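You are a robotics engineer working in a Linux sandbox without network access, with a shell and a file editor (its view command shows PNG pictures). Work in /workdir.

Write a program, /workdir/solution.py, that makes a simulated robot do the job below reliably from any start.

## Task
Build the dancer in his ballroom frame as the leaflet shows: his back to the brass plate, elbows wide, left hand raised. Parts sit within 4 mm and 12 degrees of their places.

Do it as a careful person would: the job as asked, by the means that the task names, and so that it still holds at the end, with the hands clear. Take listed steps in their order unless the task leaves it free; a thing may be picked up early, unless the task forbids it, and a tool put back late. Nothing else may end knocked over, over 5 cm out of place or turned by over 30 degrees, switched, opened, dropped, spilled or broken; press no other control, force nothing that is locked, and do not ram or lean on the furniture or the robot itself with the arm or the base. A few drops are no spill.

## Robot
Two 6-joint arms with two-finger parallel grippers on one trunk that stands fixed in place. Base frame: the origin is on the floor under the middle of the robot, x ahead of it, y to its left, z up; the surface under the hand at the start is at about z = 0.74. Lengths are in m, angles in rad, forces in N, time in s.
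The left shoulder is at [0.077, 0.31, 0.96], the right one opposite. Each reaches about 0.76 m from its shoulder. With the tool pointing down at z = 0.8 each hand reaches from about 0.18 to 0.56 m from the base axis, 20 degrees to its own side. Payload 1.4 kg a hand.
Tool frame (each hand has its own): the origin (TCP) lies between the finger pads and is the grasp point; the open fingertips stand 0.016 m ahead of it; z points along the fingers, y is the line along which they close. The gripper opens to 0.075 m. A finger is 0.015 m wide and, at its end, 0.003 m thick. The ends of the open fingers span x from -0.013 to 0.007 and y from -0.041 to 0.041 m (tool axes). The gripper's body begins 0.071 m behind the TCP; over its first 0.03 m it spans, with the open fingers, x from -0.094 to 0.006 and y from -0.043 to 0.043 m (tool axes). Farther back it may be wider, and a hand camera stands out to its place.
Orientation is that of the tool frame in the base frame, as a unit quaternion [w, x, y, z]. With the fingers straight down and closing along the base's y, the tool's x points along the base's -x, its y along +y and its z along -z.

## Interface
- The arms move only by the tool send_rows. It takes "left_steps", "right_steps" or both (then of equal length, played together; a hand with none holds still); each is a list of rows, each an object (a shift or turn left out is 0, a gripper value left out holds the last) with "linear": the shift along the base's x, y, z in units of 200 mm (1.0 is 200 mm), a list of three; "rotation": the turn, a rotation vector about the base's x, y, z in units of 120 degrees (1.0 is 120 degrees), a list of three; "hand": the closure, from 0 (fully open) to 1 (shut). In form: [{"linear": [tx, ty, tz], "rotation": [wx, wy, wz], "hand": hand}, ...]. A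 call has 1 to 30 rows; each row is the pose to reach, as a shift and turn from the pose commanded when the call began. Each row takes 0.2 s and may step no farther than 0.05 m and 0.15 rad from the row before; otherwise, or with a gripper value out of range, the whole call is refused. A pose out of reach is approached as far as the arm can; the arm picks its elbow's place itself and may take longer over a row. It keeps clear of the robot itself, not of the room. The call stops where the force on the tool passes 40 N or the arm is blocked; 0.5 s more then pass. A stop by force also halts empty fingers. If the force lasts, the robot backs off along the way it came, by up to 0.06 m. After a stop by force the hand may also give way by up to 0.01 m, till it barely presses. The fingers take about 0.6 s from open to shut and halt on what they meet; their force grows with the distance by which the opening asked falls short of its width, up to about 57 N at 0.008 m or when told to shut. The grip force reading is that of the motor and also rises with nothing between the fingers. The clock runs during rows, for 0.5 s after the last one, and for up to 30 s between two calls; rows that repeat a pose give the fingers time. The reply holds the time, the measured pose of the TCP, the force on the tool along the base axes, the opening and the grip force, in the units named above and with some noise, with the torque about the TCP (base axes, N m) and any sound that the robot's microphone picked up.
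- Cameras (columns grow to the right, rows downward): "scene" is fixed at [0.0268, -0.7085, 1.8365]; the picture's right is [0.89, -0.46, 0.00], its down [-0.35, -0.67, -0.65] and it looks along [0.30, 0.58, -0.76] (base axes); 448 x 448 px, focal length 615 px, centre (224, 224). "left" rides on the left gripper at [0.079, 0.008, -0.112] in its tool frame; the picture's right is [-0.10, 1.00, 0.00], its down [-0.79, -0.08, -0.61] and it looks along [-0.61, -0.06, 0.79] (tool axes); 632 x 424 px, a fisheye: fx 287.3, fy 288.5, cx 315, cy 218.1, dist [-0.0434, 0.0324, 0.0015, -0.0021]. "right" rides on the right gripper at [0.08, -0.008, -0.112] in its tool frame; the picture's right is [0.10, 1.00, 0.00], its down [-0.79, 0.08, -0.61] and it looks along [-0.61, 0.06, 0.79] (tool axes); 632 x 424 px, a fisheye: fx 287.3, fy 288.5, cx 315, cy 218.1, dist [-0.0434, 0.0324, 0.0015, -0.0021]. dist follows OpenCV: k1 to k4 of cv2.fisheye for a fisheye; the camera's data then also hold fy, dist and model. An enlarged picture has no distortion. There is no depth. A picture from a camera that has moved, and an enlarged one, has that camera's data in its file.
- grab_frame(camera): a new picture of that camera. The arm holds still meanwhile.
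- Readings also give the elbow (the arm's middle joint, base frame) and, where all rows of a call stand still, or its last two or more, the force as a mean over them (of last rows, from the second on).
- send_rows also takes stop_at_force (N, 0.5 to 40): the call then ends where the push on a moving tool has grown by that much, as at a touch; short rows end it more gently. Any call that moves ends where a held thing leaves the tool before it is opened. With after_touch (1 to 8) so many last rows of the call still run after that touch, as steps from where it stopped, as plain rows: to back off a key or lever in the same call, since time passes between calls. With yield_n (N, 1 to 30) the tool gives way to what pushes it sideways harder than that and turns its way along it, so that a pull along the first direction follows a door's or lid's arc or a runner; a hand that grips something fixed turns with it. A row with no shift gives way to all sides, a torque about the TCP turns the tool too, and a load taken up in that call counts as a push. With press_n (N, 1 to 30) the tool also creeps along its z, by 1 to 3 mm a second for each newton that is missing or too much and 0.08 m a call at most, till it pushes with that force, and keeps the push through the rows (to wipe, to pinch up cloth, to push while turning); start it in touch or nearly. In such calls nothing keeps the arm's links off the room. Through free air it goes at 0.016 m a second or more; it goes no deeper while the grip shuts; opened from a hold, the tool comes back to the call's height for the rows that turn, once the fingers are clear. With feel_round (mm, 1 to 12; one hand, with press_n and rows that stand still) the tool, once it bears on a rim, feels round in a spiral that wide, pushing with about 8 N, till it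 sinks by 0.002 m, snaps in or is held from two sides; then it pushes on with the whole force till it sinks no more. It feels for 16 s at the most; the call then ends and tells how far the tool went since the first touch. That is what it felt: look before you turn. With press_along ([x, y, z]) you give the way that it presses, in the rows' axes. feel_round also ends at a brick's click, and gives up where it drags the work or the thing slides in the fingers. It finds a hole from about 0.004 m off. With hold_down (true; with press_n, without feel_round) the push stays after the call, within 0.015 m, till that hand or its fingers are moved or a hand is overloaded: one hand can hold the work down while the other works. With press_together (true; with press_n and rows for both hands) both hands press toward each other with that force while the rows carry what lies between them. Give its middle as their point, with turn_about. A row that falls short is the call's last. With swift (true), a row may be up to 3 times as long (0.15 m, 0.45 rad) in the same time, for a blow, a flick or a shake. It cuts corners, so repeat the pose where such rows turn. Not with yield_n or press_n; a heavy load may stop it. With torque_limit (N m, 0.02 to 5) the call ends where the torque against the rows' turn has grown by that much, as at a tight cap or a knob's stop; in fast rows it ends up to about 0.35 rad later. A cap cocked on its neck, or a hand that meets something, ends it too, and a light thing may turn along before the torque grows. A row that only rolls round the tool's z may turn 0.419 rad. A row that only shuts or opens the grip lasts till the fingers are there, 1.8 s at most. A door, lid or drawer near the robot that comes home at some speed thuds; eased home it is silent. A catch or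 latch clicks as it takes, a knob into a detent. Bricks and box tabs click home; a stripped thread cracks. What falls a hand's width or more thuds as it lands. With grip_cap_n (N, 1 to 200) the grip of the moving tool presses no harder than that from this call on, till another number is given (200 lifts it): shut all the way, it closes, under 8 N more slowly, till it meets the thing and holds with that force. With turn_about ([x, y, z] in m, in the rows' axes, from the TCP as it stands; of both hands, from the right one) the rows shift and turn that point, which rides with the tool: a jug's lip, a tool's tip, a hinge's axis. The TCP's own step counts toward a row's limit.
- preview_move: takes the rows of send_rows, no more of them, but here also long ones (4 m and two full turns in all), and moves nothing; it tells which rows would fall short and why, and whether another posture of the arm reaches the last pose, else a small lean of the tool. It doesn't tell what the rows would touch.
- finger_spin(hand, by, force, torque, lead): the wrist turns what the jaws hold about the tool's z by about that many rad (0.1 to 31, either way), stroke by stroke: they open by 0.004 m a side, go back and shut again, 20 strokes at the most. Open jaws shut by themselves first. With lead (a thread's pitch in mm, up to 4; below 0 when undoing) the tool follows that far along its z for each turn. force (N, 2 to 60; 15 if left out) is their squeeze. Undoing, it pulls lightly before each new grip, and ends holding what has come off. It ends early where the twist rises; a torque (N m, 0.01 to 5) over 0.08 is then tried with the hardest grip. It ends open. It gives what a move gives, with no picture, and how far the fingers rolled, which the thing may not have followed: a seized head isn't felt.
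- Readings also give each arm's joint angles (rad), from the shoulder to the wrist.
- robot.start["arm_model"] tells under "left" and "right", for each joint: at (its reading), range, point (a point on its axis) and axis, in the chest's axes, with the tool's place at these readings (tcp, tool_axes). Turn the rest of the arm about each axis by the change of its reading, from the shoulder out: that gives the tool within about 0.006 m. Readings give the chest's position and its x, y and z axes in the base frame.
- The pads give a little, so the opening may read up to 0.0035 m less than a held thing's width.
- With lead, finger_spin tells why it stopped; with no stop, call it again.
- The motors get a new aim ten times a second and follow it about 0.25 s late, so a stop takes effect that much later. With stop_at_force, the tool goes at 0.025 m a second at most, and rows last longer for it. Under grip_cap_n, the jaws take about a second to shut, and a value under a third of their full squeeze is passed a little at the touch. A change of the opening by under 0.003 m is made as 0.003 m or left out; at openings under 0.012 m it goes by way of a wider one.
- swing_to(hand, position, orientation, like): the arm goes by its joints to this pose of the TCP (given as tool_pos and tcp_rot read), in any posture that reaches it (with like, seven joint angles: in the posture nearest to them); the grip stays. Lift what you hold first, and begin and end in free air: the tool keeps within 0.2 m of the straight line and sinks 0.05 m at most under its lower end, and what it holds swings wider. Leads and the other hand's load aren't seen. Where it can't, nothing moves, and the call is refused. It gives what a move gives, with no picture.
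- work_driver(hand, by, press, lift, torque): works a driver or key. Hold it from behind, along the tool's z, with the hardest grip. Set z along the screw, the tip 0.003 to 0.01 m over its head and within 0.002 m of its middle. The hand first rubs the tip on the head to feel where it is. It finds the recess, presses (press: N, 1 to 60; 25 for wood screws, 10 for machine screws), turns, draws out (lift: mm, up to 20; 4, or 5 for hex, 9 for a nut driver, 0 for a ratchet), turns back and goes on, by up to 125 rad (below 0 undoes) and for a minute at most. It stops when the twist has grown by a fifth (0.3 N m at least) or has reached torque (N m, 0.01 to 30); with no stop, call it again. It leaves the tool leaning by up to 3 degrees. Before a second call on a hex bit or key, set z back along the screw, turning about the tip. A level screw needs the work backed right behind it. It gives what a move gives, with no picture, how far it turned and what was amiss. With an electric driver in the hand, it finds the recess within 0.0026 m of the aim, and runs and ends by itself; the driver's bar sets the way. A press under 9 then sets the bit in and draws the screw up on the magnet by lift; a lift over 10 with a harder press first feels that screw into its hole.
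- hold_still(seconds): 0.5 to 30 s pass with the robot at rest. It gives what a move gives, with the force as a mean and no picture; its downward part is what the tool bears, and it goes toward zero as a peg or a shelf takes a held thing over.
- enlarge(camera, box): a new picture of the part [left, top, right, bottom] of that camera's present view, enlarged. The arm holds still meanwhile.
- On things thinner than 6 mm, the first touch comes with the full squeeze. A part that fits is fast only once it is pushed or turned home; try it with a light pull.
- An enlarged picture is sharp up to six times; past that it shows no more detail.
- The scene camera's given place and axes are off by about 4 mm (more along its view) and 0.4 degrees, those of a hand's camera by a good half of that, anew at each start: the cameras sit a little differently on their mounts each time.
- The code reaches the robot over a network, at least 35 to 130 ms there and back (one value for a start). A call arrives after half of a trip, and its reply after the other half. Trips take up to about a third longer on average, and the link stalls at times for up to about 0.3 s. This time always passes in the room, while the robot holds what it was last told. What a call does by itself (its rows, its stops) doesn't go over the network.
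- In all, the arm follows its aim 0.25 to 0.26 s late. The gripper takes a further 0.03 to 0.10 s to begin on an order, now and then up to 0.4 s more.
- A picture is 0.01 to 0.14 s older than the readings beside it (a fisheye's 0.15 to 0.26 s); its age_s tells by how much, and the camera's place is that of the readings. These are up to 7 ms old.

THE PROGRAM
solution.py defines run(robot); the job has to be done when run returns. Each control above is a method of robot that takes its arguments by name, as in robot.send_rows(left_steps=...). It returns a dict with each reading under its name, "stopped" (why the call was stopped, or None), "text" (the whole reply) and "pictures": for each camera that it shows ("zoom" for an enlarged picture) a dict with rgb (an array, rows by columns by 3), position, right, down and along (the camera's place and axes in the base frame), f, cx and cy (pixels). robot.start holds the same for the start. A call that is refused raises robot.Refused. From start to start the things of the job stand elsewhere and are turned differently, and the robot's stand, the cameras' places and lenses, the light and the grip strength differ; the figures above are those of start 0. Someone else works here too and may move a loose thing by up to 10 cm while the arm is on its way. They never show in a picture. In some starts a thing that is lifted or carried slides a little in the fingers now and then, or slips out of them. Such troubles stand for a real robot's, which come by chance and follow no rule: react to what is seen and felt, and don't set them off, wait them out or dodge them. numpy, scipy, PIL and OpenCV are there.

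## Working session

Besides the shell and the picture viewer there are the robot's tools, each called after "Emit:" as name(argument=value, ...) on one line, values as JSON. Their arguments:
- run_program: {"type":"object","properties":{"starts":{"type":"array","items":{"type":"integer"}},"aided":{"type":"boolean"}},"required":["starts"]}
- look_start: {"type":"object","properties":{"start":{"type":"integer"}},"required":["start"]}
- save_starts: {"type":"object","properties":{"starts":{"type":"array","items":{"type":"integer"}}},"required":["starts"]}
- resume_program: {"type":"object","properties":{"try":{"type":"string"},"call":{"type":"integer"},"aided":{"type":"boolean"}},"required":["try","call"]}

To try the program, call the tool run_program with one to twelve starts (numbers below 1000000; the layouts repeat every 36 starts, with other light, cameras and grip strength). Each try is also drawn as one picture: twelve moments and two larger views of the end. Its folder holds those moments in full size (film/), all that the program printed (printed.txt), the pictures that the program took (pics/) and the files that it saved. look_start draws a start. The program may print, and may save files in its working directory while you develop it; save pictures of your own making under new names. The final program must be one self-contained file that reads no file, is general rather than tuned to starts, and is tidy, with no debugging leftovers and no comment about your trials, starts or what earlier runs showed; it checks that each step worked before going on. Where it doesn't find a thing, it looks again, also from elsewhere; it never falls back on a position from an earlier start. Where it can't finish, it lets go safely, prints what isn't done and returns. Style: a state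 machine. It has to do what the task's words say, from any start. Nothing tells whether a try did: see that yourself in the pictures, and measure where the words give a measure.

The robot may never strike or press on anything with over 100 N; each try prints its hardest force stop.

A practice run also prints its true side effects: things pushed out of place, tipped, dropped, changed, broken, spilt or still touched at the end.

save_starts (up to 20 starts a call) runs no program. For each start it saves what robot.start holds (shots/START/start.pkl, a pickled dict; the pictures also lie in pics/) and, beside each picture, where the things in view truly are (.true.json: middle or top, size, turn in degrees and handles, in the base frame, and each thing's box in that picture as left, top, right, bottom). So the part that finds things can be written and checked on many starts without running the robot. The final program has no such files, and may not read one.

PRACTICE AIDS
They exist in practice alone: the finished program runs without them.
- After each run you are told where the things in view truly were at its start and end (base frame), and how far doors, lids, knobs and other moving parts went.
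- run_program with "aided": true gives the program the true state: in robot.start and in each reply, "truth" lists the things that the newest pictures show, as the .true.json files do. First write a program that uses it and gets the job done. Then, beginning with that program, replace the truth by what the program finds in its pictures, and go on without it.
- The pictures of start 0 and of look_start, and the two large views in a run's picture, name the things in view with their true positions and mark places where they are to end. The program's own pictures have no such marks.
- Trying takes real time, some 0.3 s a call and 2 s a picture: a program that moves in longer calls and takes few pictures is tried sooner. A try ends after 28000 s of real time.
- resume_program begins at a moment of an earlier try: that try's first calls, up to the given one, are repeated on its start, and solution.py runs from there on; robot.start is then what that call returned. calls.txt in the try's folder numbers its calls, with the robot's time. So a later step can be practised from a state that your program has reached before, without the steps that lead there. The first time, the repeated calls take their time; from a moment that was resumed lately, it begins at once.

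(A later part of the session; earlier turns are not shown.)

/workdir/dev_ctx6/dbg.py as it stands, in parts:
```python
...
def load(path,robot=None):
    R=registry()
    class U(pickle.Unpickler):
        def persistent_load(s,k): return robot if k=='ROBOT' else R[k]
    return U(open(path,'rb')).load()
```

```bash
cd /workdir; cat > dev/t12.py <<'E'
import pickle,numpy as np,glob,sys
np.set_printoptions(precision=1,suppress=True,linewidth=220,floatmode='fixed',sign=' ')
for f in sorted(glob.glob('/workdir/runs/%s_*/out.pkl'%sys.argv[1])):
    out=pickle.load(open(f,'rb'))
    for s in ('left','right'):
        print(f[-16:-8],s)
        for P in dict.fromkeys(o[1] for o in out):
            L=[]
            for name in dict.fromkeys(o[2] for o in out):
                R=[o for o in out if o[:3]==(s,P,name)]
                d=np.array([o[3] for o in R]);e=np.array([o[4] for o in R])*1000
                L.append(' '.join('%4.1f'%v for v in -(d*e).mean(0)))
            print(' ',' | '.join(L),'| sag',' '.join('%4.1f'%v for v in e.mean(0)))
E
python3 dev/t12.py 027
```

```text
7_start2 left
   5.8  5.1  9.6  8.1  7.4  4.5 |  2.0  0.7  5.7  2.0  3.0  2.5 |  1.8  0.2  2.0  2.3  0.2  1.7 | -1.5 -0.2  1.3 -0.3  1.4 -2.5 | sag -1.0 -0.4  2.3 -1.6  1.4  1.3
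   4.7  9.3 12.2 13.3  7.3  6.9 |  2.2  3.4  5.6  5.1  0.2 -0.2 |  3.0  0.9  2.0  4.4 -0.8 -0.7 | -0.4 -0.5 -1.3 -1.6  1.2  0.3 | sag  1.1  0.6  3.8 -0.8  0.2  0.6
   5.6 13.2  9.9 10.1  4.1  6.4 |  1.7  6.7  3.2  2.4  2.1  1.2 |  0.9  4.1  1.3 -0.1  2.0 -0.0 |  0.2 -1.7 -2.1  0.9  1.0 -0.5 | sag -0.2  3.3  0.1  2.5  0.3  0.6
   4.9 10.2  6.7  7.4  7.4  6.3 |  1.9  5.3  3.9 -1.2  1.5 -0.2 |  1.9  3.0  2.5 -0.0  0.0  0.2 |  1.3  0.4 -0.6  0.4  0.1  1.3 | sag -0.8  2.0  1.0  0.3  2.0 -0.5
   4.2 16.6  4.7 11.6  5.7  7.1 |  1.2  8.0  3.6  0.2  1.1  0.1 |  1.1  3.7  2.4 -2.3  1.6 -0.0 |  0.4  1.6  0.9 -2.0  0.4  0.9 | sag  0.5 -0.0  1.2  0.6  1.8  0.3
   3.1 18.2  2.0  4.6  8.1  4.0 |  1.8  4.0 -0.5  2.7 -0.0  0.5 |  0.9  4.2 -1.5 -1.7  0.1  2.3 |  0.7  2.2  1.1 -0.5 -0.1  0.3 | sag -0.1  2.8  1.4  2.1 -0.2  1.1
7_start2 right
   4.7  8.6  7.3  6.6  5.8  7.9 |  2.1 -0.4  2.4  1.0  1.8  0.2 |  0.5  0.6  2.3  0.2  0.4  2.3 |  1.3  0.3 -0.6  0.1  0.5 -1.4 | sag  1.6 -0.7  2.5 -1.2 -2.5  1.7
   4.4 11.4  9.3  7.3  8.2  6.5 |  2.2  2.6  3.4  0.4 -0.9  0.5 |  0.2  1.2  2.0  0.2  2.4  0.1 | -0.5  1.1 -0.3 -2.9  1.0 -0.5 | sag -1.4  1.7  3.9 -4.2  0.4  2.5
   5.3 12.7  7.1  8.9  4.9  6.6 |  1.5  6.8  5.2  1.9  0.9  1.1 |  0.5  5.4  3.0  1.1  1.6  1.2 |  0.0  0.8  1.4 -1.1  0.5 -0.5 | sag  0.2 -2.4  7.8 -2.8 -2.3  1.8
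   5.0 12.9 10.2  4.6  6.8  6.1 |  1.5  2.2 -0.2 -0.6  1.2  0.5 |  1.3  1.4 -0.9  0.7  1.4  0.8 | -0.8 -0.3  0.6  0.7  1.4  3.2 | sag -0.6  2.2  0.2  2.8  0.3 -0.5
   4.2 19.2 10.8  7.8  6.6  8.7 |  1.8  7.4  3.9  5.3  3.7  1.0 |  0.8  4.6  0.8 -1.0  1.8  0.9 | -0.3  4.4  2.5 -0.4  0.7  1.8 | sag  0.2  3.2 -1.2  6.5  0.4  3.3
   4.5 12.8  9.7  5.0  6.9  5.1 |  1.2  6.3  2.7  0.8  1.7  1.2 |  1.0  2.7 -1.5  0.5  0.4  1.0 | -0.8  0.7  2.6  1.4  0.2  1.2 | sag  0.6 -3.0  6.2 -1.0 -1.1  0.3
7_start5 left
   5.7  7.0  9.7  8.1  9.3  6.5 |  1.5  0.7  3.4  2.8  2.8 -0.5 |  2.0  0.6  0.2  0.4  1.3  0.5 | -0.4  1.2  0.7 -0.1  0.4  0.2 | sag -0.7 -0.7  0.9 -0.2  1.3 -0.7
   3.3 10.9  9.9 10.6  9.5  7.2 |  1.3  2.1  4.0  2.9  4.4  2.1 | -0.6  0.8  1.1  4.9  2.6  0.5 |  0.3 -0.4  1.0  1.2 -0.1  1.1 | sag -0.1  1.1  2.6  3.3 -0.7 -0.2
   4.0 12.7  8.7 14.3  8.6  6.7 |  0.9  7.7  3.5  0.4  2.7  2.3 |  0.3  4.8  1.7  1.0  2.6  1.7 |  0.2  0.4  2.8 -3.3  2.2  0.5 | sag -0.3  1.1  2.4 -0.2  1.1 -1.2
   4.8 10.8  6.1  6.0  6.5  6.6 |  1.7  3.1  1.7  1.7 -0.4  0.5 |  0.5  2.1  0.9 -2.2 -0.8  0.0 | -0.9 -1.3 -0.6 -0.4 -0.1  0.4 | sag  1.3 -0.6  2.8 -0.5 -0.3  1.3
   3.5 17.6 12.2  4.1  8.3  4.3 |  0.6  8.9  4.5  4.4  3.3  1.5 | -1.0  6.8  2.7 -1.5  1.0  2.4 | -0.5  0.4  1.6  1.2  0.2 -0.8 | sag -0.5  2.6  2.1 -5.7  1.7 -2.2
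   3.7 13.6  8.9  2.9  9.4  4.4 |  1.5  3.3 -2.0  0.3  1.4  1.4 |  1.1  3.5 -1.5 -1.5  0.8  2.2 | -0.5  1.1  0.1 -0.4  0.0 -1.0 | sag -1.2 -0.7  4.8 -1.0  1.1  0.3
7_start5 right
   6.1  6.6 10.5  8.1  9.7  4.5 |  3.3  2.1  4.0  2.6  0.7  0.1 |  2.6  0.2  2.9 -0.2  1.3 -0.6 |  1.3 -0.1  0.7 -1.5 -1.1 -0.3 | sag  0.3 -1.4  3.9 -1.8  0.8 -1.2
   5.4 10.9 11.0  9.5  7.7  6.9 |  1.5  3.5  5.3  3.0  1.2  1.5 |  1.1  0.3  0.8  0.8  2.5  1.5 |  0.2  1.0  3.2 -2.5  1.0  1.0 | sag -1.5  2.3  0.8  1.1  2.8 -2.1
   4.8 11.8 11.7  7.5  7.4  7.3 |  1.2  6.7  3.6  1.7  4.1  2.0 |  0.4  3.7  4.5 -0.8  3.3  0.9 |  0.9 -0.1 -1.0  4.2 -1.1 -0.2 | sag -0.5 -0.4  4.2 -2.9  0.5  1.0
   3.0 10.5 10.9  7.3  8.4  5.5 |  1.2  4.5  6.6  1.4  2.5 -0.3 |  0.7  2.8  2.5  0.5 -0.1 -0.7 |  0.5  1.1  0.4 -1.2  0.3  1.7 | sag  1.3  0.8  1.2 -1.4 -0.3  0.8
   4.1 15.2  7.4  7.7  8.7  5.4 |  2.3  7.4  2.7  0.0  2.9  2.1 |  1.1  3.5 -3.0 -0.1  1.7 -0.8 | -0.4  0.4  6.5  4.3 -0.8  1.7 | sag  1.2 -0.4  9.2 -5.3 -0.3 -1.9
   3.5  9.6 11.7  6.0 10.1  6.3 |  1.8  5.3  0.4  3.0  1.9 -0.3 |  1.6  3.0  3.9  2.3  1.2  2.2 |  0.2  1.3  0.2  0.3 -1.0 -0.0 | sag  0.0 -1.8  4.2  2.0  1.5 -1.5
7_start7 left
   5.0  8.5  7.3  4.8  6.5  7.8 |  2.1  1.0  3.9  1.8  2.1  0.0 |  2.4  1.6 -0.5 -0.3  0.1  1.2 | -0.5 -0.1 -0.4  0.0  0.5  0.1 | sag  1.9 -0.2  3.4 -1.5 -1.2  3.2
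   2.1 10.7  7.6  3.8 10.0  6.3 | -0.3  4.7  3.2  2.5  3.0  1.9 |  0.5  0.6  3.0  1.8  1.9  1.0 |  0.4 -2.7  4.6 -3.1  1.5 -0.3 | sag -0.0  2.7  0.8 -1.8  1.2  0.7
   3.1 13.7  7.3  8.0  9.3  7.9 |  0.8  5.9  3.6  0.3  1.8  2.8 |  0.9 -0.1 -2.8 -1.5  0.4  0.1 | -0.8  3.8  2.9  1.4 -0.1 -0.2 | sag  0.5  2.1 -0.1 -1.8 -1.6  1.2
   2.4 12.4 12.0  8.3  9.6  7.5 |  0.9  2.8 -3.1  0.6  1.8  1.7 |  0.2  3.4  3.0 -1.7  0.9  1.5 | -0.1 -0.2  1.1  0.9 -0.4  0.3 | sag  2.0  1.1  2.8 -1.4 -1.5  3.5
   4.5 21.3 17.2  4.1  7.0  6.9 |  0.6  4.9 -1.0  2.0  1.6  0.6 |  0.7  6.4  3.7 -1.2  2.1  0.4 |  0.4  5.9  2.7  0.1  0.4 -0.3 | sag  0.9  2.1 -2.4 -1.4 -1.5  0.4
   4.4 14.9  8.8  7.6  8.9  6.8 |  1.1  4.5  3.9 -0.9  0.9  1.8 |  0.6  7.2  4.0  1.7  1.3 -0.1 | -0.3  0.8 -2.9  0.6 -1.1  0.2 | sag  1.1 -0.0  6.1 -3.9 -1.3  2.8
7_start7 right
   6.3  7.7  8.0  7.2  8.2  2.8 | -0.5  1.1 -0.2  3.5  4.4  0.2 |  0.2  0.2  1.1  0.4  0.1  0.5 |  2.8 -1.3  1.5  0.8  0.9 -0.6 | sag  1.2  0.7 -0.3  0.4 -0.4  0.6
   5.9 11.8  8.9 10.7  4.6  6.8 |  2.8  4.2  2.2  4.1  1.3  0.9 |  1.2  0.8  3.7  2.5 -0.6  1.0 | -0.6  0.5  1.0 -0.7 -0.4  0.4 | sag  0.9  0.8  1.3  0.3 -2.6 -1.3
   4.9 15.4 11.5  6.2  6.1  4.6 |  0.9  7.6  4.2  2.1  2.5  2.1 |  0.5  4.6  0.1  0.4  1.6 -0.0 | -0.2 -1.5 -2.3  1.3 -1.0  0.1 | sag  1.2  0.9  1.5  0.1 -1.4 -0.7
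   4.2 10.4  8.2  8.2  6.9  8.0 |  1.5  3.7  1.4  1.2  1.7  0.8 |  0.6  3.0  4.9  1.9  1.1  2.1 | -0.4  1.1 -0.7  0.8  0.7  2.8 | sag -1.1 -0.6  2.5  3.0  1.0 -1.8
   4.8 13.6  1.5 10.5  8.1  6.5 |  0.8  9.4  1.0  0.9  3.9  0.6 |  0.5  0.2 -1.3 -0.6  3.5  1.2 |  0.3  0.5 -0.4 -1.9  0.8  2.1 | sag  1.4  0.2 -1.2 -1.3  1.9 -0.7
   4.9 15.7  6.0  7.1  6.9  7.1 |  2.0  3.5 -4.2  4.5  1.7 -1.2 |  0.2  2.5  2.3  2.7  0.8  2.8 | -0.2  0.4  1.9  1.9 -0.0  1.1 | sag  1.6  0.4  4.5 -2.1 -1.7  1.2
```

```bash
cd /workdir; wc -l dev/*.py; cat solution.py
```

```text
   165 dev/a_geom.py
   241 dev/b_shape.py
   312 dev/c_vision.py
   130 dev/d_parts.py
    39 dev/dbg.py
    40 dev/drive.py
    13 dev/e1.py
   162 dev/e_belief.py
     6 dev/ed.py
    77 dev/ex.py
    98 dev/f_space.py
    35 dev/fp.py
   143 dev/g_arm.py
   274 dev/h_room.py
   216 dev/i_match.py
   330 dev/j_find.py
   331 dev/k_plan.py
    33 dev/kin0.py
   437 dev/l_job.py
    26 dev/m_arm.py
    15 dev/m_body.py
    19 dev/m_chest.py
    29 dev/m_grip.py
    13 dev/m_pelvis.py
    30 dev/m_rest.py
    19 dev/m_rest2.py
    27 dev/m_room.py
    16 dev/m_scap.py
     8 dev/m_shoe.py
    17 dev/mod.py
    23 dev/s1.py
     8 dev/s2.py
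    51 dev/sfit.py
    11 dev/sheet.py
     5 dev/show.py
    22 dev/sv.py
    19 dev/t1.py
    16 dev/t10.py
    17 dev/t11.py
    13 dev/t12.py
    21 dev/t2.py
    11 dev/t3.py
     9 dev/t4.py
    28 dev/t5.py
     9 dev/t6.py
     7 dev/t7.py
     9 dev/t8.py
    31 dev/t9.py
    15 dev/tab.py
    13 dev/u1.py
    36 dev/viz.py
     7 dev/vs.py
  3682 total
import os
os.environ['OMP_NUM_THREADS']=os.environ['OPENBLAS_NUM_THREADS']='1'
import sys;sys.path.insert(0,'/workdir/dev')
from g_arm import *
import pickle
S=('left','right')
def run(robot):
    aim={s:tool_reading(robot.start,s) for s in S};out=[]
    def send(Q):
        for k in range(0,len(Q['left']),30):
            a={}
            for s in S:
                A=forward(s,Q[s][k:k+30])
                a[s+'_steps']=[dict(linear=((T[:3,3]-aim[s][:3,3])/.2).tolist(),rotation=(turn_vector(T[:3,:3]@aim[s][:3,:3].T)/(120*DEG)).tolist()) for T in A];aim[s]=A[-1]
            r=robot.send_rows(**a)
            if r['stopped']: print(r['stopped'])
        return {s:solve_joints(s,tool_reading(r,s)) for s in S},r
    def go(Q,n):
        return send({s:np.linspace(solve_joints(s,aim[s]),Q[s],n+1)[1:] for s in S})
    rng=np.random.default_rng(0)
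    go({'left':np.array([.9,-.1,.1,.8,0,0]),'right':np.array([-.9,-.1,.1,.8,0,0])},20)
    base=np.array([6, 16, -14.5, 10, -8.5, 7])*1e-3
    F={'plain':[0,0],'old':[1,1,1,1,.95,.85,.7,.5,0],'x1.4':[1.4,1.4,1.4,1.3,1.2,1.1,1,.9,.75,.55,0],'x2':[2,2,2,1.85,1.7,1.55,1.4,1.25,1.1,.95,.8,.6,0]}
    for P in [(-.3,.3,1.2,0,0),(.0,.5,-.3,.6,-1),(.42,.14,-.1,.1,0),(.3,-.1,1.2,0,1),(.75,-.6,.2,-.9,1.2),(.7,-.55,1.3,.3,0)]:
        Q={s:np.array([1.3 if s=='left' else -1.3,*P]) for s in S}
        go(Q,22)
        for name,f in F.items():
            for rep in range(2):
                d=rng.choice([-1,1],6)*.04
                for sg in (1,-1):
                    f2=np.array([f[0]]*3+list(f));n=len(f2)
                    if rep==0 and sg==1 or sg==1: go({s:Q[s]-d*.6 for s in S},2)
                    rows={s:(np.linspace(solve_joints(s,aim[s]),Q[s]+sg*d*.6,5)[1:][np.minimum(np.arange(n),3)]+(f2*(-1.)**np.arange(n)[::-1])[:,None]*base) for s in S}
                    q,r=send(rows)
                    for s in S: out.append((s,P,name,np.sign(sg*d),q[s]-rows[s][-1],rows[s][-1]))
        pickle.dump(out,open('out.pkl','wb'))
```

```bash
cd /workdir/dev; cat a_geom.py b_shape.py d_parts.py
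```

```text
import functools
import time

import cv2
import numpy as np
from scipy import ndimage
from scipy.linalg import block_diag
from scipy.sparse import csr_matrix
from scipy.sparse.csgraph import dijkstra
from scipy.spatial import ConvexHull, cKDTree
from scipy.spatial.transform import Rotation

cv2.setNumThreads(1)
MM = 0.001
DEG = np.pi / 180
EX, EY, EZ = np.eye(3)


# ---------------------------------------------------------------- poses (4 x 4 matrices)

def unit(v):
    v = np.asarray(v, float)
    return v / (np.linalg.norm(v, axis=-1, keepdims=True) + 1e-12)


def cross(a, b):
    a, b = np.asarray(a), np.asarray(b)
    return a[..., [1, 2, 0]] * b[..., [2, 0, 1]] - a[..., [2, 0, 1]] * b[..., [1, 2, 0]]


def turn(vector):
    """Rotation matrices of rotation vectors."""
    vector = np.asarray(vector, float)
    if vector.ndim == 1:
        return cv2.Rodrigues(vector)[0]
    return Rotation.from_rotvec(vector).as_matrix()


def turn_vector(matrix):
    return Rotation.from_matrix(matrix).as_rotvec()


def pose(rotation=None, position=(0, 0, 0)):
    rotation = np.eye(3) if rotation is None else np.asarray(rotation, float)
    position = np.asarray(position, float)
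    out = np.zeros(np.broadcast_shapes(rotation.shape[:-2], position.shape[:-1]) + (4, 4))
    out[..., :3, :3] = rotation
    out[..., :3, 3] = position
    out[..., 3, 3] = 1
    return out


def inverse(T):
    back = np.swapaxes(T[..., :3, :3], -1, -2)
    return pose(back, -(back @ T[..., :3, 3:])[..., 0])


def apply(T, points):
    points = np.asarray(points, float)
    if T.ndim == 2:
        return points @ T[:3, :3].T + T[:3, 3]
    return points @ np.swapaxes(T[..., :3, :3], -1, -2) + T[..., None, :3, 3]


def shifted(T, offset):
    out = T.copy()
    out[..., :3, 3] += offset
    return out


def gap(A, B):
    """Distance and angle between two poses."""
    cosine = (np.einsum('...ij,...ij->...', A[..., :3, :3], B[..., :3, :3]) - 1) / 2
    return np.linalg.norm(A[..., :3, 3] - B[..., :3, 3], axis=-1), np.arccos(np.clip(cosine, -1, 1))


def between(A, B, share):
    """Poses that share of the way from A to B."""
    share = np.asarray(share, float)[..., None]
    return pose(turn(turn_vector(B[:3, :3] @ A[:3, :3].T) * share) @ A[:3, :3], A[:3, 3] + (B[:3, 3] - A[:3, 3]) * share)


def grid(*axes):
    """All combinations of the values, one array for each axis."""
    return [values.ravel() for values in np.meshgrid(*axes, indexing='ij')]


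def frame(z, x_hint):
    """Rotation with the given z axis and an x axis as near to the hint as can be."""
    z = unit(z)
    y = unit(cross(z, x_hint))
    return np.stack([cross(y, z), y, np.broadcast_to(z, y.shape)], -1)


def about(axis, angle):
    """Rotation matrices about a coordinate axis (0, 1 or 2) for an array of angles."""
    angle = np.asarray(angle, float)
    out = np.zeros(angle.shape + (3, 3))
    i, j = (axis + 1) % 3, (axis + 2) % 3
    out[..., axis, axis] = 1
    out[..., i, i] = out[..., j, j] = np.cos(angle)
    out[..., j, i] = np.sin(angle)
    out[..., i, j] = -np.sin(angle)
    return out


# ---------------------------------------------------------------- arm kinematics
# Joints: base, shoulder, elbow, wrist pitch, wrist yaw, roll. At zero the upper arm stands up
# and the forearm and the tool point ahead.

BASE = {'left': np.array([0.06, 0.3, 0.96]), 'right': np.array([0.06, -0.3, 0.96])}
JOINT_AXES = (2, 1, 1, 1, 2, 0)
JOINT_OFFSETS = np.array([[0, 0, 0], [0.02, 0, 0], [0, 0, 0.264], [0.245, 0, 0.06], [0.074, 0, 0], [0, 0, 0]])
FLANGE_TO_TOOL = pose([[0, 0, 1], [0, 1, 0], [-1, 0, 0]], [0.1663, 0, -0.044])
JOINT_LOW = np.array([-2.2, -1.536, -1.536, -1.536, -1.536, -2.059])
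JOINT_HIGH = np.array([2.2, 2.059, 1.483, 1.536, 1.536, 2.059])


def links(side, q):
    """Poses of the six links and of the tool for joint angles of shape (..., 6)."""
    q = np.asarray(q, float)
    T = pose(position=BASE[side])
    out = []
    for j in range(6):
        T = T @ pose(about(JOINT_AXES[j], q[..., j]), JOINT_OFFSETS[j])
        out.append(T)
    return out + [T @ FLANGE_TO_TOOL]


def forward(side, q):
    return links(side, q)[-1]


def solve_joints(side, T):
    """Joint angles for tool poses; the elbow is stretched where a pose is out of reach."""
    flange = T @ inverse(FLANGE_TO_TOOL)
    wrist = flange[..., :3, 3] - BASE[side]
    base = np.arctan2(wrist[..., 1], wrist[..., 0])
    R = about(2, -base) @ flange[..., :3, :3]
    pitch = np.arctan2(-R[..., 2, 0], R[..., 0, 0])
    pitch = np.where(pitch < -2, pitch + 2 * np.pi, pitch)
    yaw = np.arcsin(np.clip(R[..., 1, 0], -1, 1))
    roll = np.arctan2(-R[..., 1, 2], R[..., 1, 1])
    r = np.hypot(wrist[..., 0], wrist[..., 1]) - 0.02 - 0.074 * np.cos(pitch)
    z = wrist[..., 2] + 0.074 * np.sin(pitch)
    upper, fore = 0.264, np.hypot(0.245, 0.06)
    cosine = (r * r + z * z - upper ** 2 - fore ** 2) / (2 * upper * fore)
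    bend = np.arccos(np.clip(cosine, -1, 1))
    shoulder = np.arctan2(r, z) - np.arctan2(fore * np.sin(bend), upper + fore * np.cos(bend))
    elbow = bend - np.arctan2(0.245, 0.06)
    return np.stack([base, shoulder, elbow, pitch - shoulder - elbow, yaw, roll], -1)


def slack(q):
    """How far (rad) joint angles keep from the joints' limits and from a stretched elbow."""
    stretch = (q[..., 2] + np.arctan2(0.245, 0.06) - 0.3) / 2
    return np.minimum(np.minimum(q - JOINT_LOW, JOINT_HIGH - q).min(-1), stretch)


def jacobian(side, q, point):
    """Motion (shift, then turn) of a point that rides on the hand, for each joint."""
    frames = links(side, q)
    axes = np.array([frames[j][:3, JOINT_AXES[j]] for j in range(6)])
    origins = np.array([frames[j][:3, 3] for j in range(6)])
    return np.vstack([cross(axes, point - origins).T, axes.T])
from a_geom import *


# ---------------------------------------------------------------- solid shapes

GREY, BLACK, WHITE, WOOD, RED, GREEN, BROWN, STEEL, BRASS, PAPER, BLUE = range(11)
OUTLINE, CREASE, HOLE, PRINT = range(4)


class Piece:
    """A convex body whose skin is stretched over rings of points (mm)."""

    def __init__(self, rings, colour, seen=True, solid=True):
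        rings = np.asarray(rings, float) * MM
        middles = rings.mean(1)
        if cross(rings[0, 0] - middles[0], rings[0, 1] - middles[0]) @ (middles[-1] - middles[0]) < 0:
            rings = rings[:, ::-1]
        self.rings, self.colour, self.seen, self.solid = rings, colour, seen, solid
        after = np.roll(rings, -1, 1)
        walls = unit(cross(after[1:] - rings[:-1], rings[1:] - after[:-1]) * 1e6)
        caps = unit(cross(rings - middles[:, None], after - middles[:, None]).sum(1) * 1e6)
        faces = np.concatenate([np.broadcast_to(-caps[0], walls[:1].shape), walls,
                                np.broadcast_to(caps[-1], walls[:1].shape)])
        self.edges = np.concatenate([np.stack([rings, after, faces[:-1], faces[1:]], 2),
                                     np.stack([rings[:-1], rings[1:], np.roll(walls, 1, 1), walls], 2)]).reshape(-1, 4, 3)
        self.points = rings.reshape(-1, 3)
        planes = ConvexHull(self.points).equations
        self.planes = planes[np.unique(np.round(planes * [30, 30, 30, 3000]), axis=0, return_index=True)[1]]
        self.middle = (self.points.min(0) + self.points.max(0)) / 2
        self.radius = np.linalg.norm(self.points - self.middle, axis=1).max()

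    def depth(self, points):
        """How far points lie outside the piece (negative inside)."""
        return (points @ self.planes[:, :3].T + self.planes[:, 3]).max(-1)

    def hides(self, points, eye):
        """Whether the piece lies between each point and the eye."""
        room = -(points @ self.planes[:, :3].T + self.planes[:, 3] + 0.35 * MM)
        rate = (eye - points) @ self.planes[:, :3].T
        with np.errstate(divide='ignore', invalid='ignore'):
            t = room / rate
        return np.where(rate < 0, t, 0).max(1).clip(0) < np.where(rate >= 0, t, 1).min(1).clip(max=1)

    def skin(self, spacing):
        """Points spread over the surface, with their normals."""
        rings = np.concatenate([self.rings[:1] * 0 + self.rings[0].mean(0), self.rings,
                                self.rings[:1] * 0 + self.rings[-1].mean(0)])
        after = np.roll(rings, -1, 1)
        corners = np.stack([rings[:-1], after[:-1], after[1:], rings[1:]], 2).reshape(-1, 4, 3)
        triangles = np.concatenate([corners[:, :3], corners[:, [0, 2, 3]]])
        normals = cross(triangles[:, 1] - triangles[:, 0], triangles[:, 2] - triangles[:, 0])
        area = np.cumsum(np.linalg.norm(normals, axis=1) / 2)
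        count = int(area[-1] / spacing ** 2) + 4
        k = np.arange(count) + 0.5
        pick = np.searchsorted(area, k / count * area[-1])
        u, v = np.sqrt(k * 0.7548777 % 1), k * 0.5698403 % 1
        weights = np.stack([1 - u, u * (1 - v), u * v], 1)
        return np.einsum('ni,nij->nj', weights, triangles[pick]), unit(normals[pick] * 1e9)


class Mark:
    """A closed line (mm) on a flat face: the rim of a hole, or the border of a print."""

    def __init__(self, corners, normal, kind=HOLE, colour=BLACK):
        corners = np.asarray(corners, float) * MM
        after = np.roll(corners, -1, 0)
        outward = cross(after - corners, normal)
        outward = unit(outward * np.sign(np.sum(outward * (corners - corners.mean(0)), 1))[:, None])
        self.edges = np.stack([corners, after, outward, np.broadcast_to(normal, corners.shape)], 1)
        self.kind, self.colour = kind, colour


class Shape:
    """A rigid thing made of pieces and marks."""

    def __init__(self, *items):
        self.pieces = [item for item in items if isinstance(item, Piece) and item.solid]
        drawn = [item for item in items if isinstance(item, Mark) or item.seen]
        self.edges = np.concatenate([item.edges for item in drawn])
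        self.colours = np.concatenate([np.full(len(item.edges), item.colour) for item in drawn])
        self.kinds = np.concatenate([np.full(len(item.edges), getattr(item, 'kind', OUTLINE)) for item in drawn])
        self.holes = [item for item in items if getattr(item, 'kind', OUTLINE) == HOLE]
        self.sharp = np.sum(self.edges[:, 2] * self.edges[:, 3], 1) < np.cos(50 * DEG)
        self.points = np.concatenate([piece.points for piece in self.pieces])
        self.hull = self.points[ConvexHull(self.points).vertices]
        self.middle, self.half = (self.points.min(0) + self.points.max(0)) / 2, np.ptp(self.points, axis=0) / 2
        self.radius = np.linalg.norm(self.points - self.middle, axis=1).max()
        self.balls = np.array([[*piece.middle, piece.radius] for piece in self.pieces])
        self.skins, self.field, self.bundles = {}, None, None

    def depth(self, points):
        return np.min([piece.depth(points) for piece in self.pieces], 0)

    def distance(self, points):
        """Like depth, but read from a grid that ends 30 mm around the shape."""
        if self.field is None:
            cell = max(self.radius / 50, 1.3 * MM)
            low, high = self.points.min(0) - 30 * MM, self.points.max(0) + 30 * MM
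            axes = [np.arange(a, b + cell, cell, np.float32) for a, b in zip(low, high)]
            layers = np.stack(np.meshgrid(*axes, indexing='ij'), -1)
            self.field = cell, low, np.array([self.depth(layer) for layer in layers], np.float32)
        cell, low, values = self.field
        index = ((points - low) / cell + 0.5).astype(np.int32)
        flat = np.ravel_multi_index(np.moveaxis(index, -1, 0), values.shape, 'clip')
        return values.ravel()[flat]

    def hides(self, points, eye):
        rays = unit(points - eye)
        to_balls = self.balls[:, :3] - eye
        along = rays @ to_balls.T
        near = (np.sum(to_balls ** 2, 1) - along ** 2 < self.balls[:, 3] ** 2) \
            & (along - self.balls[:, 3] < np.linalg.norm(points - eye, axis=1)[:, None])
        hidden = np.zeros(len(points), bool)
        for k in np.flatnonzero(near.any(0)):
            test = near[:, k] & ~hidden
            if test.any():
                hidden[test] = self.pieces[k].hides(points[test], eye)
        return hidden

    def skin(self, spacing):
        """Points, normals and colours of the outer surface."""
        if spacing not in self.skins:
            found = [(*piece.skin(spacing), piece.colour) for piece in self.pieces]
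            points, normals = (np.concatenate([f[i] for f in found]) for i in (0, 1))
            colours = np.concatenate([np.full(len(f[0]), f[2]) for f in found])
            outer = self.depth(points + normals * 0.6 * MM) > 0
            self.skins[spacing] = points[outer], normals[outer], colours[outer]
        return self.skins[spacing]

    def cloud(self):
        """Points on the faces and along the edges, in bundles of 24 neighbours."""
        if self.bundles is None:
            spacing = float(np.clip(self.radius / 16, 2.5 * MM, 12 * MM))
            points = [self.skin(spacing)[0], self.points]
            for piece in self.pieces:
                for a, b, first, second in piece.edges:
                    if first @ second < 0.7:
                        points.append(np.linspace(a, b, int(np.linalg.norm(b - a) / spacing * 2) + 2)[1:-1])
            points = np.concatenate(points)
            points = points[np.unique(np.round(points / spacing * 2), axis=0, return_index=True)[1]]
            self.bundles = np.array(bundled(points, 24), np.float32)
        return self.bundles

    def lines(self, eye, spacing):
        """The edges that show from the eye: edge numbers, shares along them, and kinds."""
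        a, b, first, second = self.edges.transpose(1, 0, 2)
        view = unit(eye - (a + b) / 2)
        f, s = np.sum(first * view, 1), np.sum(second * view, 1)
        body = self.kinds == OUTLINE
        outline = body & (f * s < 0)
        chosen = np.flatnonzero(outline | (body & self.sharp & (f > 0.1) & (s > 0.1)) | (~body & (s > 0.25)))
        lengths = np.linalg.norm(cross(b[chosen] - a[chosen], view[chosen]), axis=1) \
            * np.where(self.kinds[chosen] == HOLE, 2, 1)
        ends = np.cumsum(lengths)
        at = np.arange(spacing / 2, ends[-1] if len(ends) else 0, spacing)
        k = np.searchsorted(ends, at)
        index = chosen[k]
        kinds = np.where(body[index] & ~outline[index], CREASE, self.kinds[index])
        return index, 1 - (ends[k] - at) / lengths[k], kinds

    def contour(self, eye, spacing):
        """Visible edge points with their tangents, outward directions across the view, kinds and colours."""
        index, share, kinds = self.lines(eye, spacing)
        a, b, first, second = self.edges[index].transpose(1, 0, 2)
        points = a + (b - a) * share[:, None]
        view = unit(points - eye)
        across = unit(cross(view, b - a) * 1e3)
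        outward = np.where((kinds <= CREASE)[:, None], first + second, first)
        across *= np.where(np.sum(across * outward, 1) < 0, -1, 1)[:, None]
        keep = ~self.hides(points + across * (kinds == OUTLINE)[:, None] * 0.4 * MM, eye)
        found = dict(points=points, along=cross(across, view), across=across, kinds=kinds,
                     colours=self.colours[index], index=index, share=share)
        return {name: values[keep] for name, values in found.items()}


def bundled(points, size):
    if len(points) <= size:
        return [np.resize(points, (size, 3))]
    order = np.argsort(points[:, np.ptp(points, axis=0).argmax()])
    cut = max(round(len(points) / 2 / size), 1) * size
    return bundled(points[order[:cut]], size) + bundled(points[order[cut:]], size)


def oval(a, b, power=2.0, count=24):
    t = np.arange(count) * 2 * np.pi / count
    c, s = np.cos(t), np.sin(t)
    return np.stack([a * np.sign(c) * np.abs(c) ** (2 / power), b * np.sign(s) * np.abs(s) ** (2 / power)], 1)


def square(a, b=None, angle=0):
    corners = np.array([[1, 1], [-1, 1], [-1, -1], [1, -1]]) * [a, a if b is None else b]
    return corners @ about(2, angle * DEG)[:2, :2].T


def ring(outline, level, at=(0, 0), axis=2):
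    """An outline set across a coordinate axis."""
    return np.insert(np.asarray(outline, float) + at, axis, level, axis=1)


def loft(colour, sections, power=2.0, at=(0, 0), axis=2, count=24):
    """A body with oval sections (level, half width, half depth[, shift, shift])."""
    return Piece([ring(oval(s[1], s[2], power, count) + (s[3:5] if len(s) > 3 else 0), s[0], at, axis)
                  for s in sections], colour)


def lathe(colour, sections, at=(0, 0), axis=2, count=24):
    return loft(colour, [(level, radius, radius) for level, radius in sections], 2.0, at, axis, count)


def block(colour, x, y, z, seen=True):
    outline = square((x[1] - x[0]) / 2, (y[1] - y[0]) / 2) + [np.mean(x), np.mean(y)]
    return Piece([ring(outline, level) for level in z], colour, seen)


def peg(at, low, high, angle=0, half=3.0, colour=STEEL, tip=(1.4, 2.2)):
    return Piece([ring(square(h, angle=angle), level, at)
                  for level, h in ((low, half), (high - tip[1], half), (high, half - tip[0]))], colour)


def hole(at, level, facing, angle=0, half=3.05):
    return Mark(ring(square(half, angle=angle), level, at), facing * EZ)


def stick(colour, start, end, radii, count=12):
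    axes = frame(np.subtract(end, start), [0.3, 0.5, 0.1])
    return Piece([ring(oval(r, r, 2, count), 0) @ axes.T + p for p, r in zip((start, end), radii)], colour)


def hollowed(rings, colour):
    """The pieces of a body that isn't convex along its length."""
    return [Piece(rings, colour, solid=False)] + [Piece(rings[k:k + 2], colour, seen=False) for k in range(len(rings) - 1)]


def rounded(corners, radius):
    """A convex polygon, given anticlockwise, grown by a radius."""
    corners = np.asarray(corners, float)
    sides = np.roll(corners, -1, 0) - corners
    after = np.arctan2(-sides[:, 0], sides[:, 1])
    before = np.roll(after, 1)
    angles = before[:, None] + ((after - before) % (2 * np.pi))[:, None] * np.linspace(0, 1, 4)
    return (corners[:, None] + radius * np.stack([np.cos(angles), np.sin(angles)], -1)).reshape(-1, 2)
from c_vision import *


# ---------------------------------------------------------------- the kit (mm)
# A part's origin is the lower mouth of its hole, and z runs up the hole.

def disc(x, low):
    return lathe(WOOD, [(low, 8.55), (low + 2.2, 9.7), (low + 6.7, 9.7), (low + 8.9, 8.55)], (x, 0), count=20)


def bore(height, angle=0, half=3.05):
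    return hole((0, 0), height, 1, angle, half), hole((0, 0), 0, -1, angle, half)


def scapula(side):
    outline = rounded([(-21, 4.85), (-17.4, -27.3), (6.7, -2.3), (6.75, 4.85)], 3) * [side, 1]
    return Shape(Piece([ring(outline, y, axis=1) for y in (-26.3, -22.5)], RED),
                 block(RED, (-9.7, 9.7), (-22.5, 9.55), (0, 7.8)), *bore(7.8, 15 * side))


def bow_tie(side):
    outline = np.array([(0.5, 58.3), (7.8, 55.1), (7.8, 63.5), (0.5, 60.3)]) * [side, 1]
    return Piece([ring(outline, y, axis=1) for y in (13.3, 15.8)], BLACK)


SHAPES = {
    'shoe': Shape(
        loft(BLACK, [(0, 10.2, 25.6, 0, 12.85), (5, 10.5, 25.6, 0, 12.85), (9, 10.25, 25.1, 0, 12.7),
                     (14, 9, 14.1, 0, 2.15)], 2.6, count=28), *bore(14)),
    'shin': Shape(lathe(GREY, [(0, 7.9), (17, 9.05), (32, 10.3), (45, 10.4), (58, 9.05)], count=20), *bore(58)),
    'thigh': Shape(lathe(GREY, [(0, 9.65), (18, 11.9), (32, 12.75), (46, 13.45), (59, 12.6)], count=20), *bore(59)),
    'pelvis': Shape(
        loft(GREY, [(0, 28.3, 14.7), (6, 31, 18), (14, 31.2, 18.55), (22, 29.1, 18.1), (30, 24.55, 16.1)], 2.64, count=28),
        peg((0, 0), 30, 74, half=4), hole((-16.65, 0), 0, -1), hole((16.65, 0), 0, -1)),
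    'waist ring': Shape(
        loft(WHITE, [(0, 23.9, 15.9), (1.5, 24.5, 16.55), (9.5, 24.5, 16.55), (11, 23.9, 15.9)], 2.35, count=28),
        *bore(11, half=4.05)),
    'chest': Shape(
        loft(WHITE, [(0, 24.35, 16.3), (12, 30.65, 18.85), (26, 36.9, 20.5), (36, 40, 20), (42, 40.7, 18.05)], 2.7, count=28),
        loft(WHITE, [(42, 19.1, 17.6), (55, 19.1, 15.9), (63, 17.7, 13.35), (67.8, 11.4, 9.8)], 2.7),
        bow_tie(-1), bow_tie(1), block(BLACK, (-1, 1), (-21, -19), (17, 38)), peg((0, 0), 67.8, 93.8),
        peg((-30.7, 0), 42, 65.9, -15), peg((30.7, 0), 42, 65.9, 15), hole((0, 0), 0, -1, half=4.05)),
    'left scapula': scapula(-1),
    'right scapula': scapula(1),
    'upper arm': Shape(
        lathe(WHITE, [(0, 8.05), (4, 10.65), (9, 10.95), (14, 10.65), (18, 8.05)], count=20),
        loft(WHITE, [(6.3, 9, 8.9, 0, 9), (18, 10.75, 9, 0, 9), (27.8, 10.2, 9, 0, 9)], 2.75, axis=0, count=20),
        loft(WOOD, [(27.8, 9.5, 9, 0, 9), (44.85, 8, 8.9, 0, 9)], 2.75, axis=0, count=20),
        block(WOOD, (44.85, 48.5), (-5.9, 5.9), (1, 8.4)), disc(55.5, 0), peg((55.5, 0), 8.9, 17.3), *bore(18)),
    'raised forearm': Shape(
        loft(WOOD, [(0, 8.5, 8.5), (4, 9.6, 9.6), (16, 9.5, 9.5, 2.2, 0), (33, 8.7, 8.7, 6.4, 0),
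                    (50, 7.05, 7.05, 11.4, 0)], count=20), peg((11.4, 0), 50, 58.9), hole((0, 0), 0, -1)),
    'level forearm': Shape(
        disc(0, 0), block(WOOD, (7, 10.7), (-5.85, 5.85), (0.5, 8.4)),
        loft(WOOD, [(10.7, 7.8, 8.85), (20, 8.6, 8.85), (30, 8.15, 8.85), (36.9, 6.7, 8.85)], 2.9, axis=0, count=20),
        block(WOOD, (36.9, 40.4), (-5.85, 5.85), (-8.4, -0.5)), disc(47.45, -8.9), peg((47.45, 0), 0, 8.4), *bore(8.9)),
    'raised hand': Shape(
        loft(WOOD, [(0, 7.05, 7.05), (8, 7.1, 8.9), (17, 5.6, 10), (28, 4, 9.45), (37, 2.6, 5.35)], count=20),
        stick(WOOD, (0, -5.6, 11.3), (0, -14.4, 21), (3.2, 2.55)), hole((0, 0), 0, -1)),
    'level hand': Shape(
        disc(0, 0), block(WOOD, (7, 11.7), (-5.9, 5.9), (0.5, 8)),
        loft(WOOD, [(10.7, 5.2, 7.5, 0, 1.6), (19, 4.95, 9.9, 0, 1.6), (27, 4.4, 9.7, 0, 1.6), (34, 3.6, 8.7, 0, 1.6),
                    (39.9, 2.65, 5.2, 0, 1.6)], axis=0, count=16),
        stick(WOOD, (15.5, 0, 7), (25, 0, 13.6), (3.4, 2.7)), *bore(8.9)),
    'neck ring': Shape(lathe(WOOD, [(0, 8.5), (11.1, 7.6)], count=20), *bore(11.1)),
    'head': Shape(
        loft(WOOD, [(0, 7, 8, 0, 0.8), (6, 11.25, 13.2, 0, 0.8), (14, 14.2, 16.5), (22, 15.15, 17.5, 0, -0.6),
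                    (27, 15.35, 17.65, 0, -0.6)], count=20),
        loft(BLACK, [(27, 15.4, 17.7), (32, 14.7, 16.85), (38.4, 11.05, 13.35), (41.4, 6.7, 8.25), (42.4, 2.5, 3)],
             at=(0, -0.6), count=20),
        loft(BLACK, [(12.3, 10.6, 10.5), (20, 15, 13), (27, 15.5, 12.9)], at=(0, -5.3), count=20),
        stick(WOOD, (0, 17.4, 13), (0, 15, 21), (2.4, 1.5), 8), hole((0, 0), 0, -1)),
}

PLINTH_HALF, PLINTH_HEIGHT = np.array([80, 62.5]) * MM, 16 * MM
PLINTH = Shape(
    Piece([ring(square(80 - inset, 62.5 - inset), z)
           for z, inset in ((0, 1.8), (0.6, 0.5), (1.8, 0), (14.2, 0), (15.5, 0.5), (16, 1.8))], BROWN),
    *[peg((x, -7.5), 16, 164, tip=(1.25, 2.8)) for x in (-16.65, 16.65)],
    Mark(ring(square(50.5, 8.75), 16.8, (0, -49.25)), EZ, PRINT, BRASS))


# ---------------------------------------------------------------- the table (mm, from the point between its two mats)

def stands(side):
    """The wooden stands on a mat, on which the kit is packed."""
    pegs = [(29.6, 39.9, 8), (109.8, 84.9, 8), (109.8, 27.9, 8), (34.9, -54.7, 45.9)]
    pieces = [block(WOOD, (14.4, 43.3), sorted((-63.5 * side, -46.25 * side)), (8, 45.9))]
    if side > 0:
        pegs.append((-42.2, 54.9, 8))
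    else:
        pegs.append((-125.2, 74.8, 21.3))
        pieces += [lathe(WOOD, [(8, 7.9), (21.3, 7.9)], (-125.2, -74.8), count=16),
                   block(WOOD, (-109.3, -97.3), (-80.8, -68.8), (8, 13.7))]
    return Shape(*pieces, *[peg((x, y * side), z, z + 7, half=2.65, colour=WOOD, tip=(1.3, 2)) for x, y, z in pegs])


TABLE_HEIGHT, MAT_HEIGHT = 0.74, 8 * MM
TABLE_LOW, TABLE_HIGH = np.array([-0.195, -0.61]), np.array([0.604, 0.61])
MAT_HALF, MAT_OFFSET = np.array([0.1445, 0.1046]), 0.26
MAT = Shape(block(GREEN, (-144.5, 144.5), (-104.6, 104.6), (7.9, 8)))
STANDS = [stands(1), stands(-1)]
BASKET = Shape(block(BLUE, (183, 481), (396, 603), (0, 88)), block(WHITE, (220, 450), (420, 580), (88, 135)))
LEAFLET = Shape(Piece([ring([(0, 1), (2, 1), (155, 263), (153, 263)], y, axis=1) for y in (-211.7, 211.7)], PAPER),
                block(PAPER, (2, 190), (-211.7, 211.7), (0, 2), seen=False))


# ---------------------------------------------------------------- the robot (mm; the hand in tool axes)

def finger(side, tip):
    """One finger, measured from its pad."""
    sections = [(tip, -5.4, 6.4, -0.3, 2.4), (-12.6, -28, 6.6, 0.5, 6.8), (-38, -51.4, 6.4, 2.3, 17.6),
                (-51, -66, 6.5, 3, 22.8), (-63, -92, 7, 4.2, 23.2)]
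    return Shape(*hollowed([[(back, side * inner, z), (front, side * inner, z), (front, side * outer, z),
                             (back, side * outer, z)] for z, back, front, inner, outer in sections], BLACK))


FINGERS = {side: finger(side, 13.4) for side in (1, -1)}
SOLID_FINGERS = {side: finger(side, 15) for side in (1, -1)}
PALM = Shape(block(BLACK, (-94, 6), (-44, 44), (-90, -63)), lathe(BLACK, [(-195, 30), (-90, 30)], (-44, 0), count=12),
             block(BLACK, (-94, -66), (-17, 17), (-114, -90)),
             block(BLACK, (-20, 76), (-11, 11), (-132, -116)), block(BLACK, (72, 104), (-21, 21), (-138, -104)))
RAILS = Shape(block(BLACK, (-94, 7), (-62, 62), (-92, -62)))
HAND_ROOM = Shape(block(BLACK, (-60, 10), (-55, 55), (-63, 20)))
WIDEST, EMPTY = 75 * MM, 0.7 * MM    # the fingers' openings
BEAM = Shape(block(BLACK, (-80, 163), (-434, 434), (794, 860)), block(BLACK, (-75, -10), (-30, 30), (860, 1400)))
# Balls that cover an arm: link, centre in the link's axes, radius.
BALLS = [(0, (0, 0, -60), 50), (1, (0, 0, 0), 55), (1, (0, 0, 65), 45), (1, (0, 0, 130), 45), (1, (0, 0, 195), 48),
         (2, (0, 0, 0), 55), (2, (20, 0, 50), 50), (2, (80, 0, 60), 45), (2, (135, 0, 60), 42), (2, (190, 0, 60), 42),
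         (3, (0, 0, 0), 45), (3, (74, 0, 65), 45), (3, (35, 0, 40), 40)]
```

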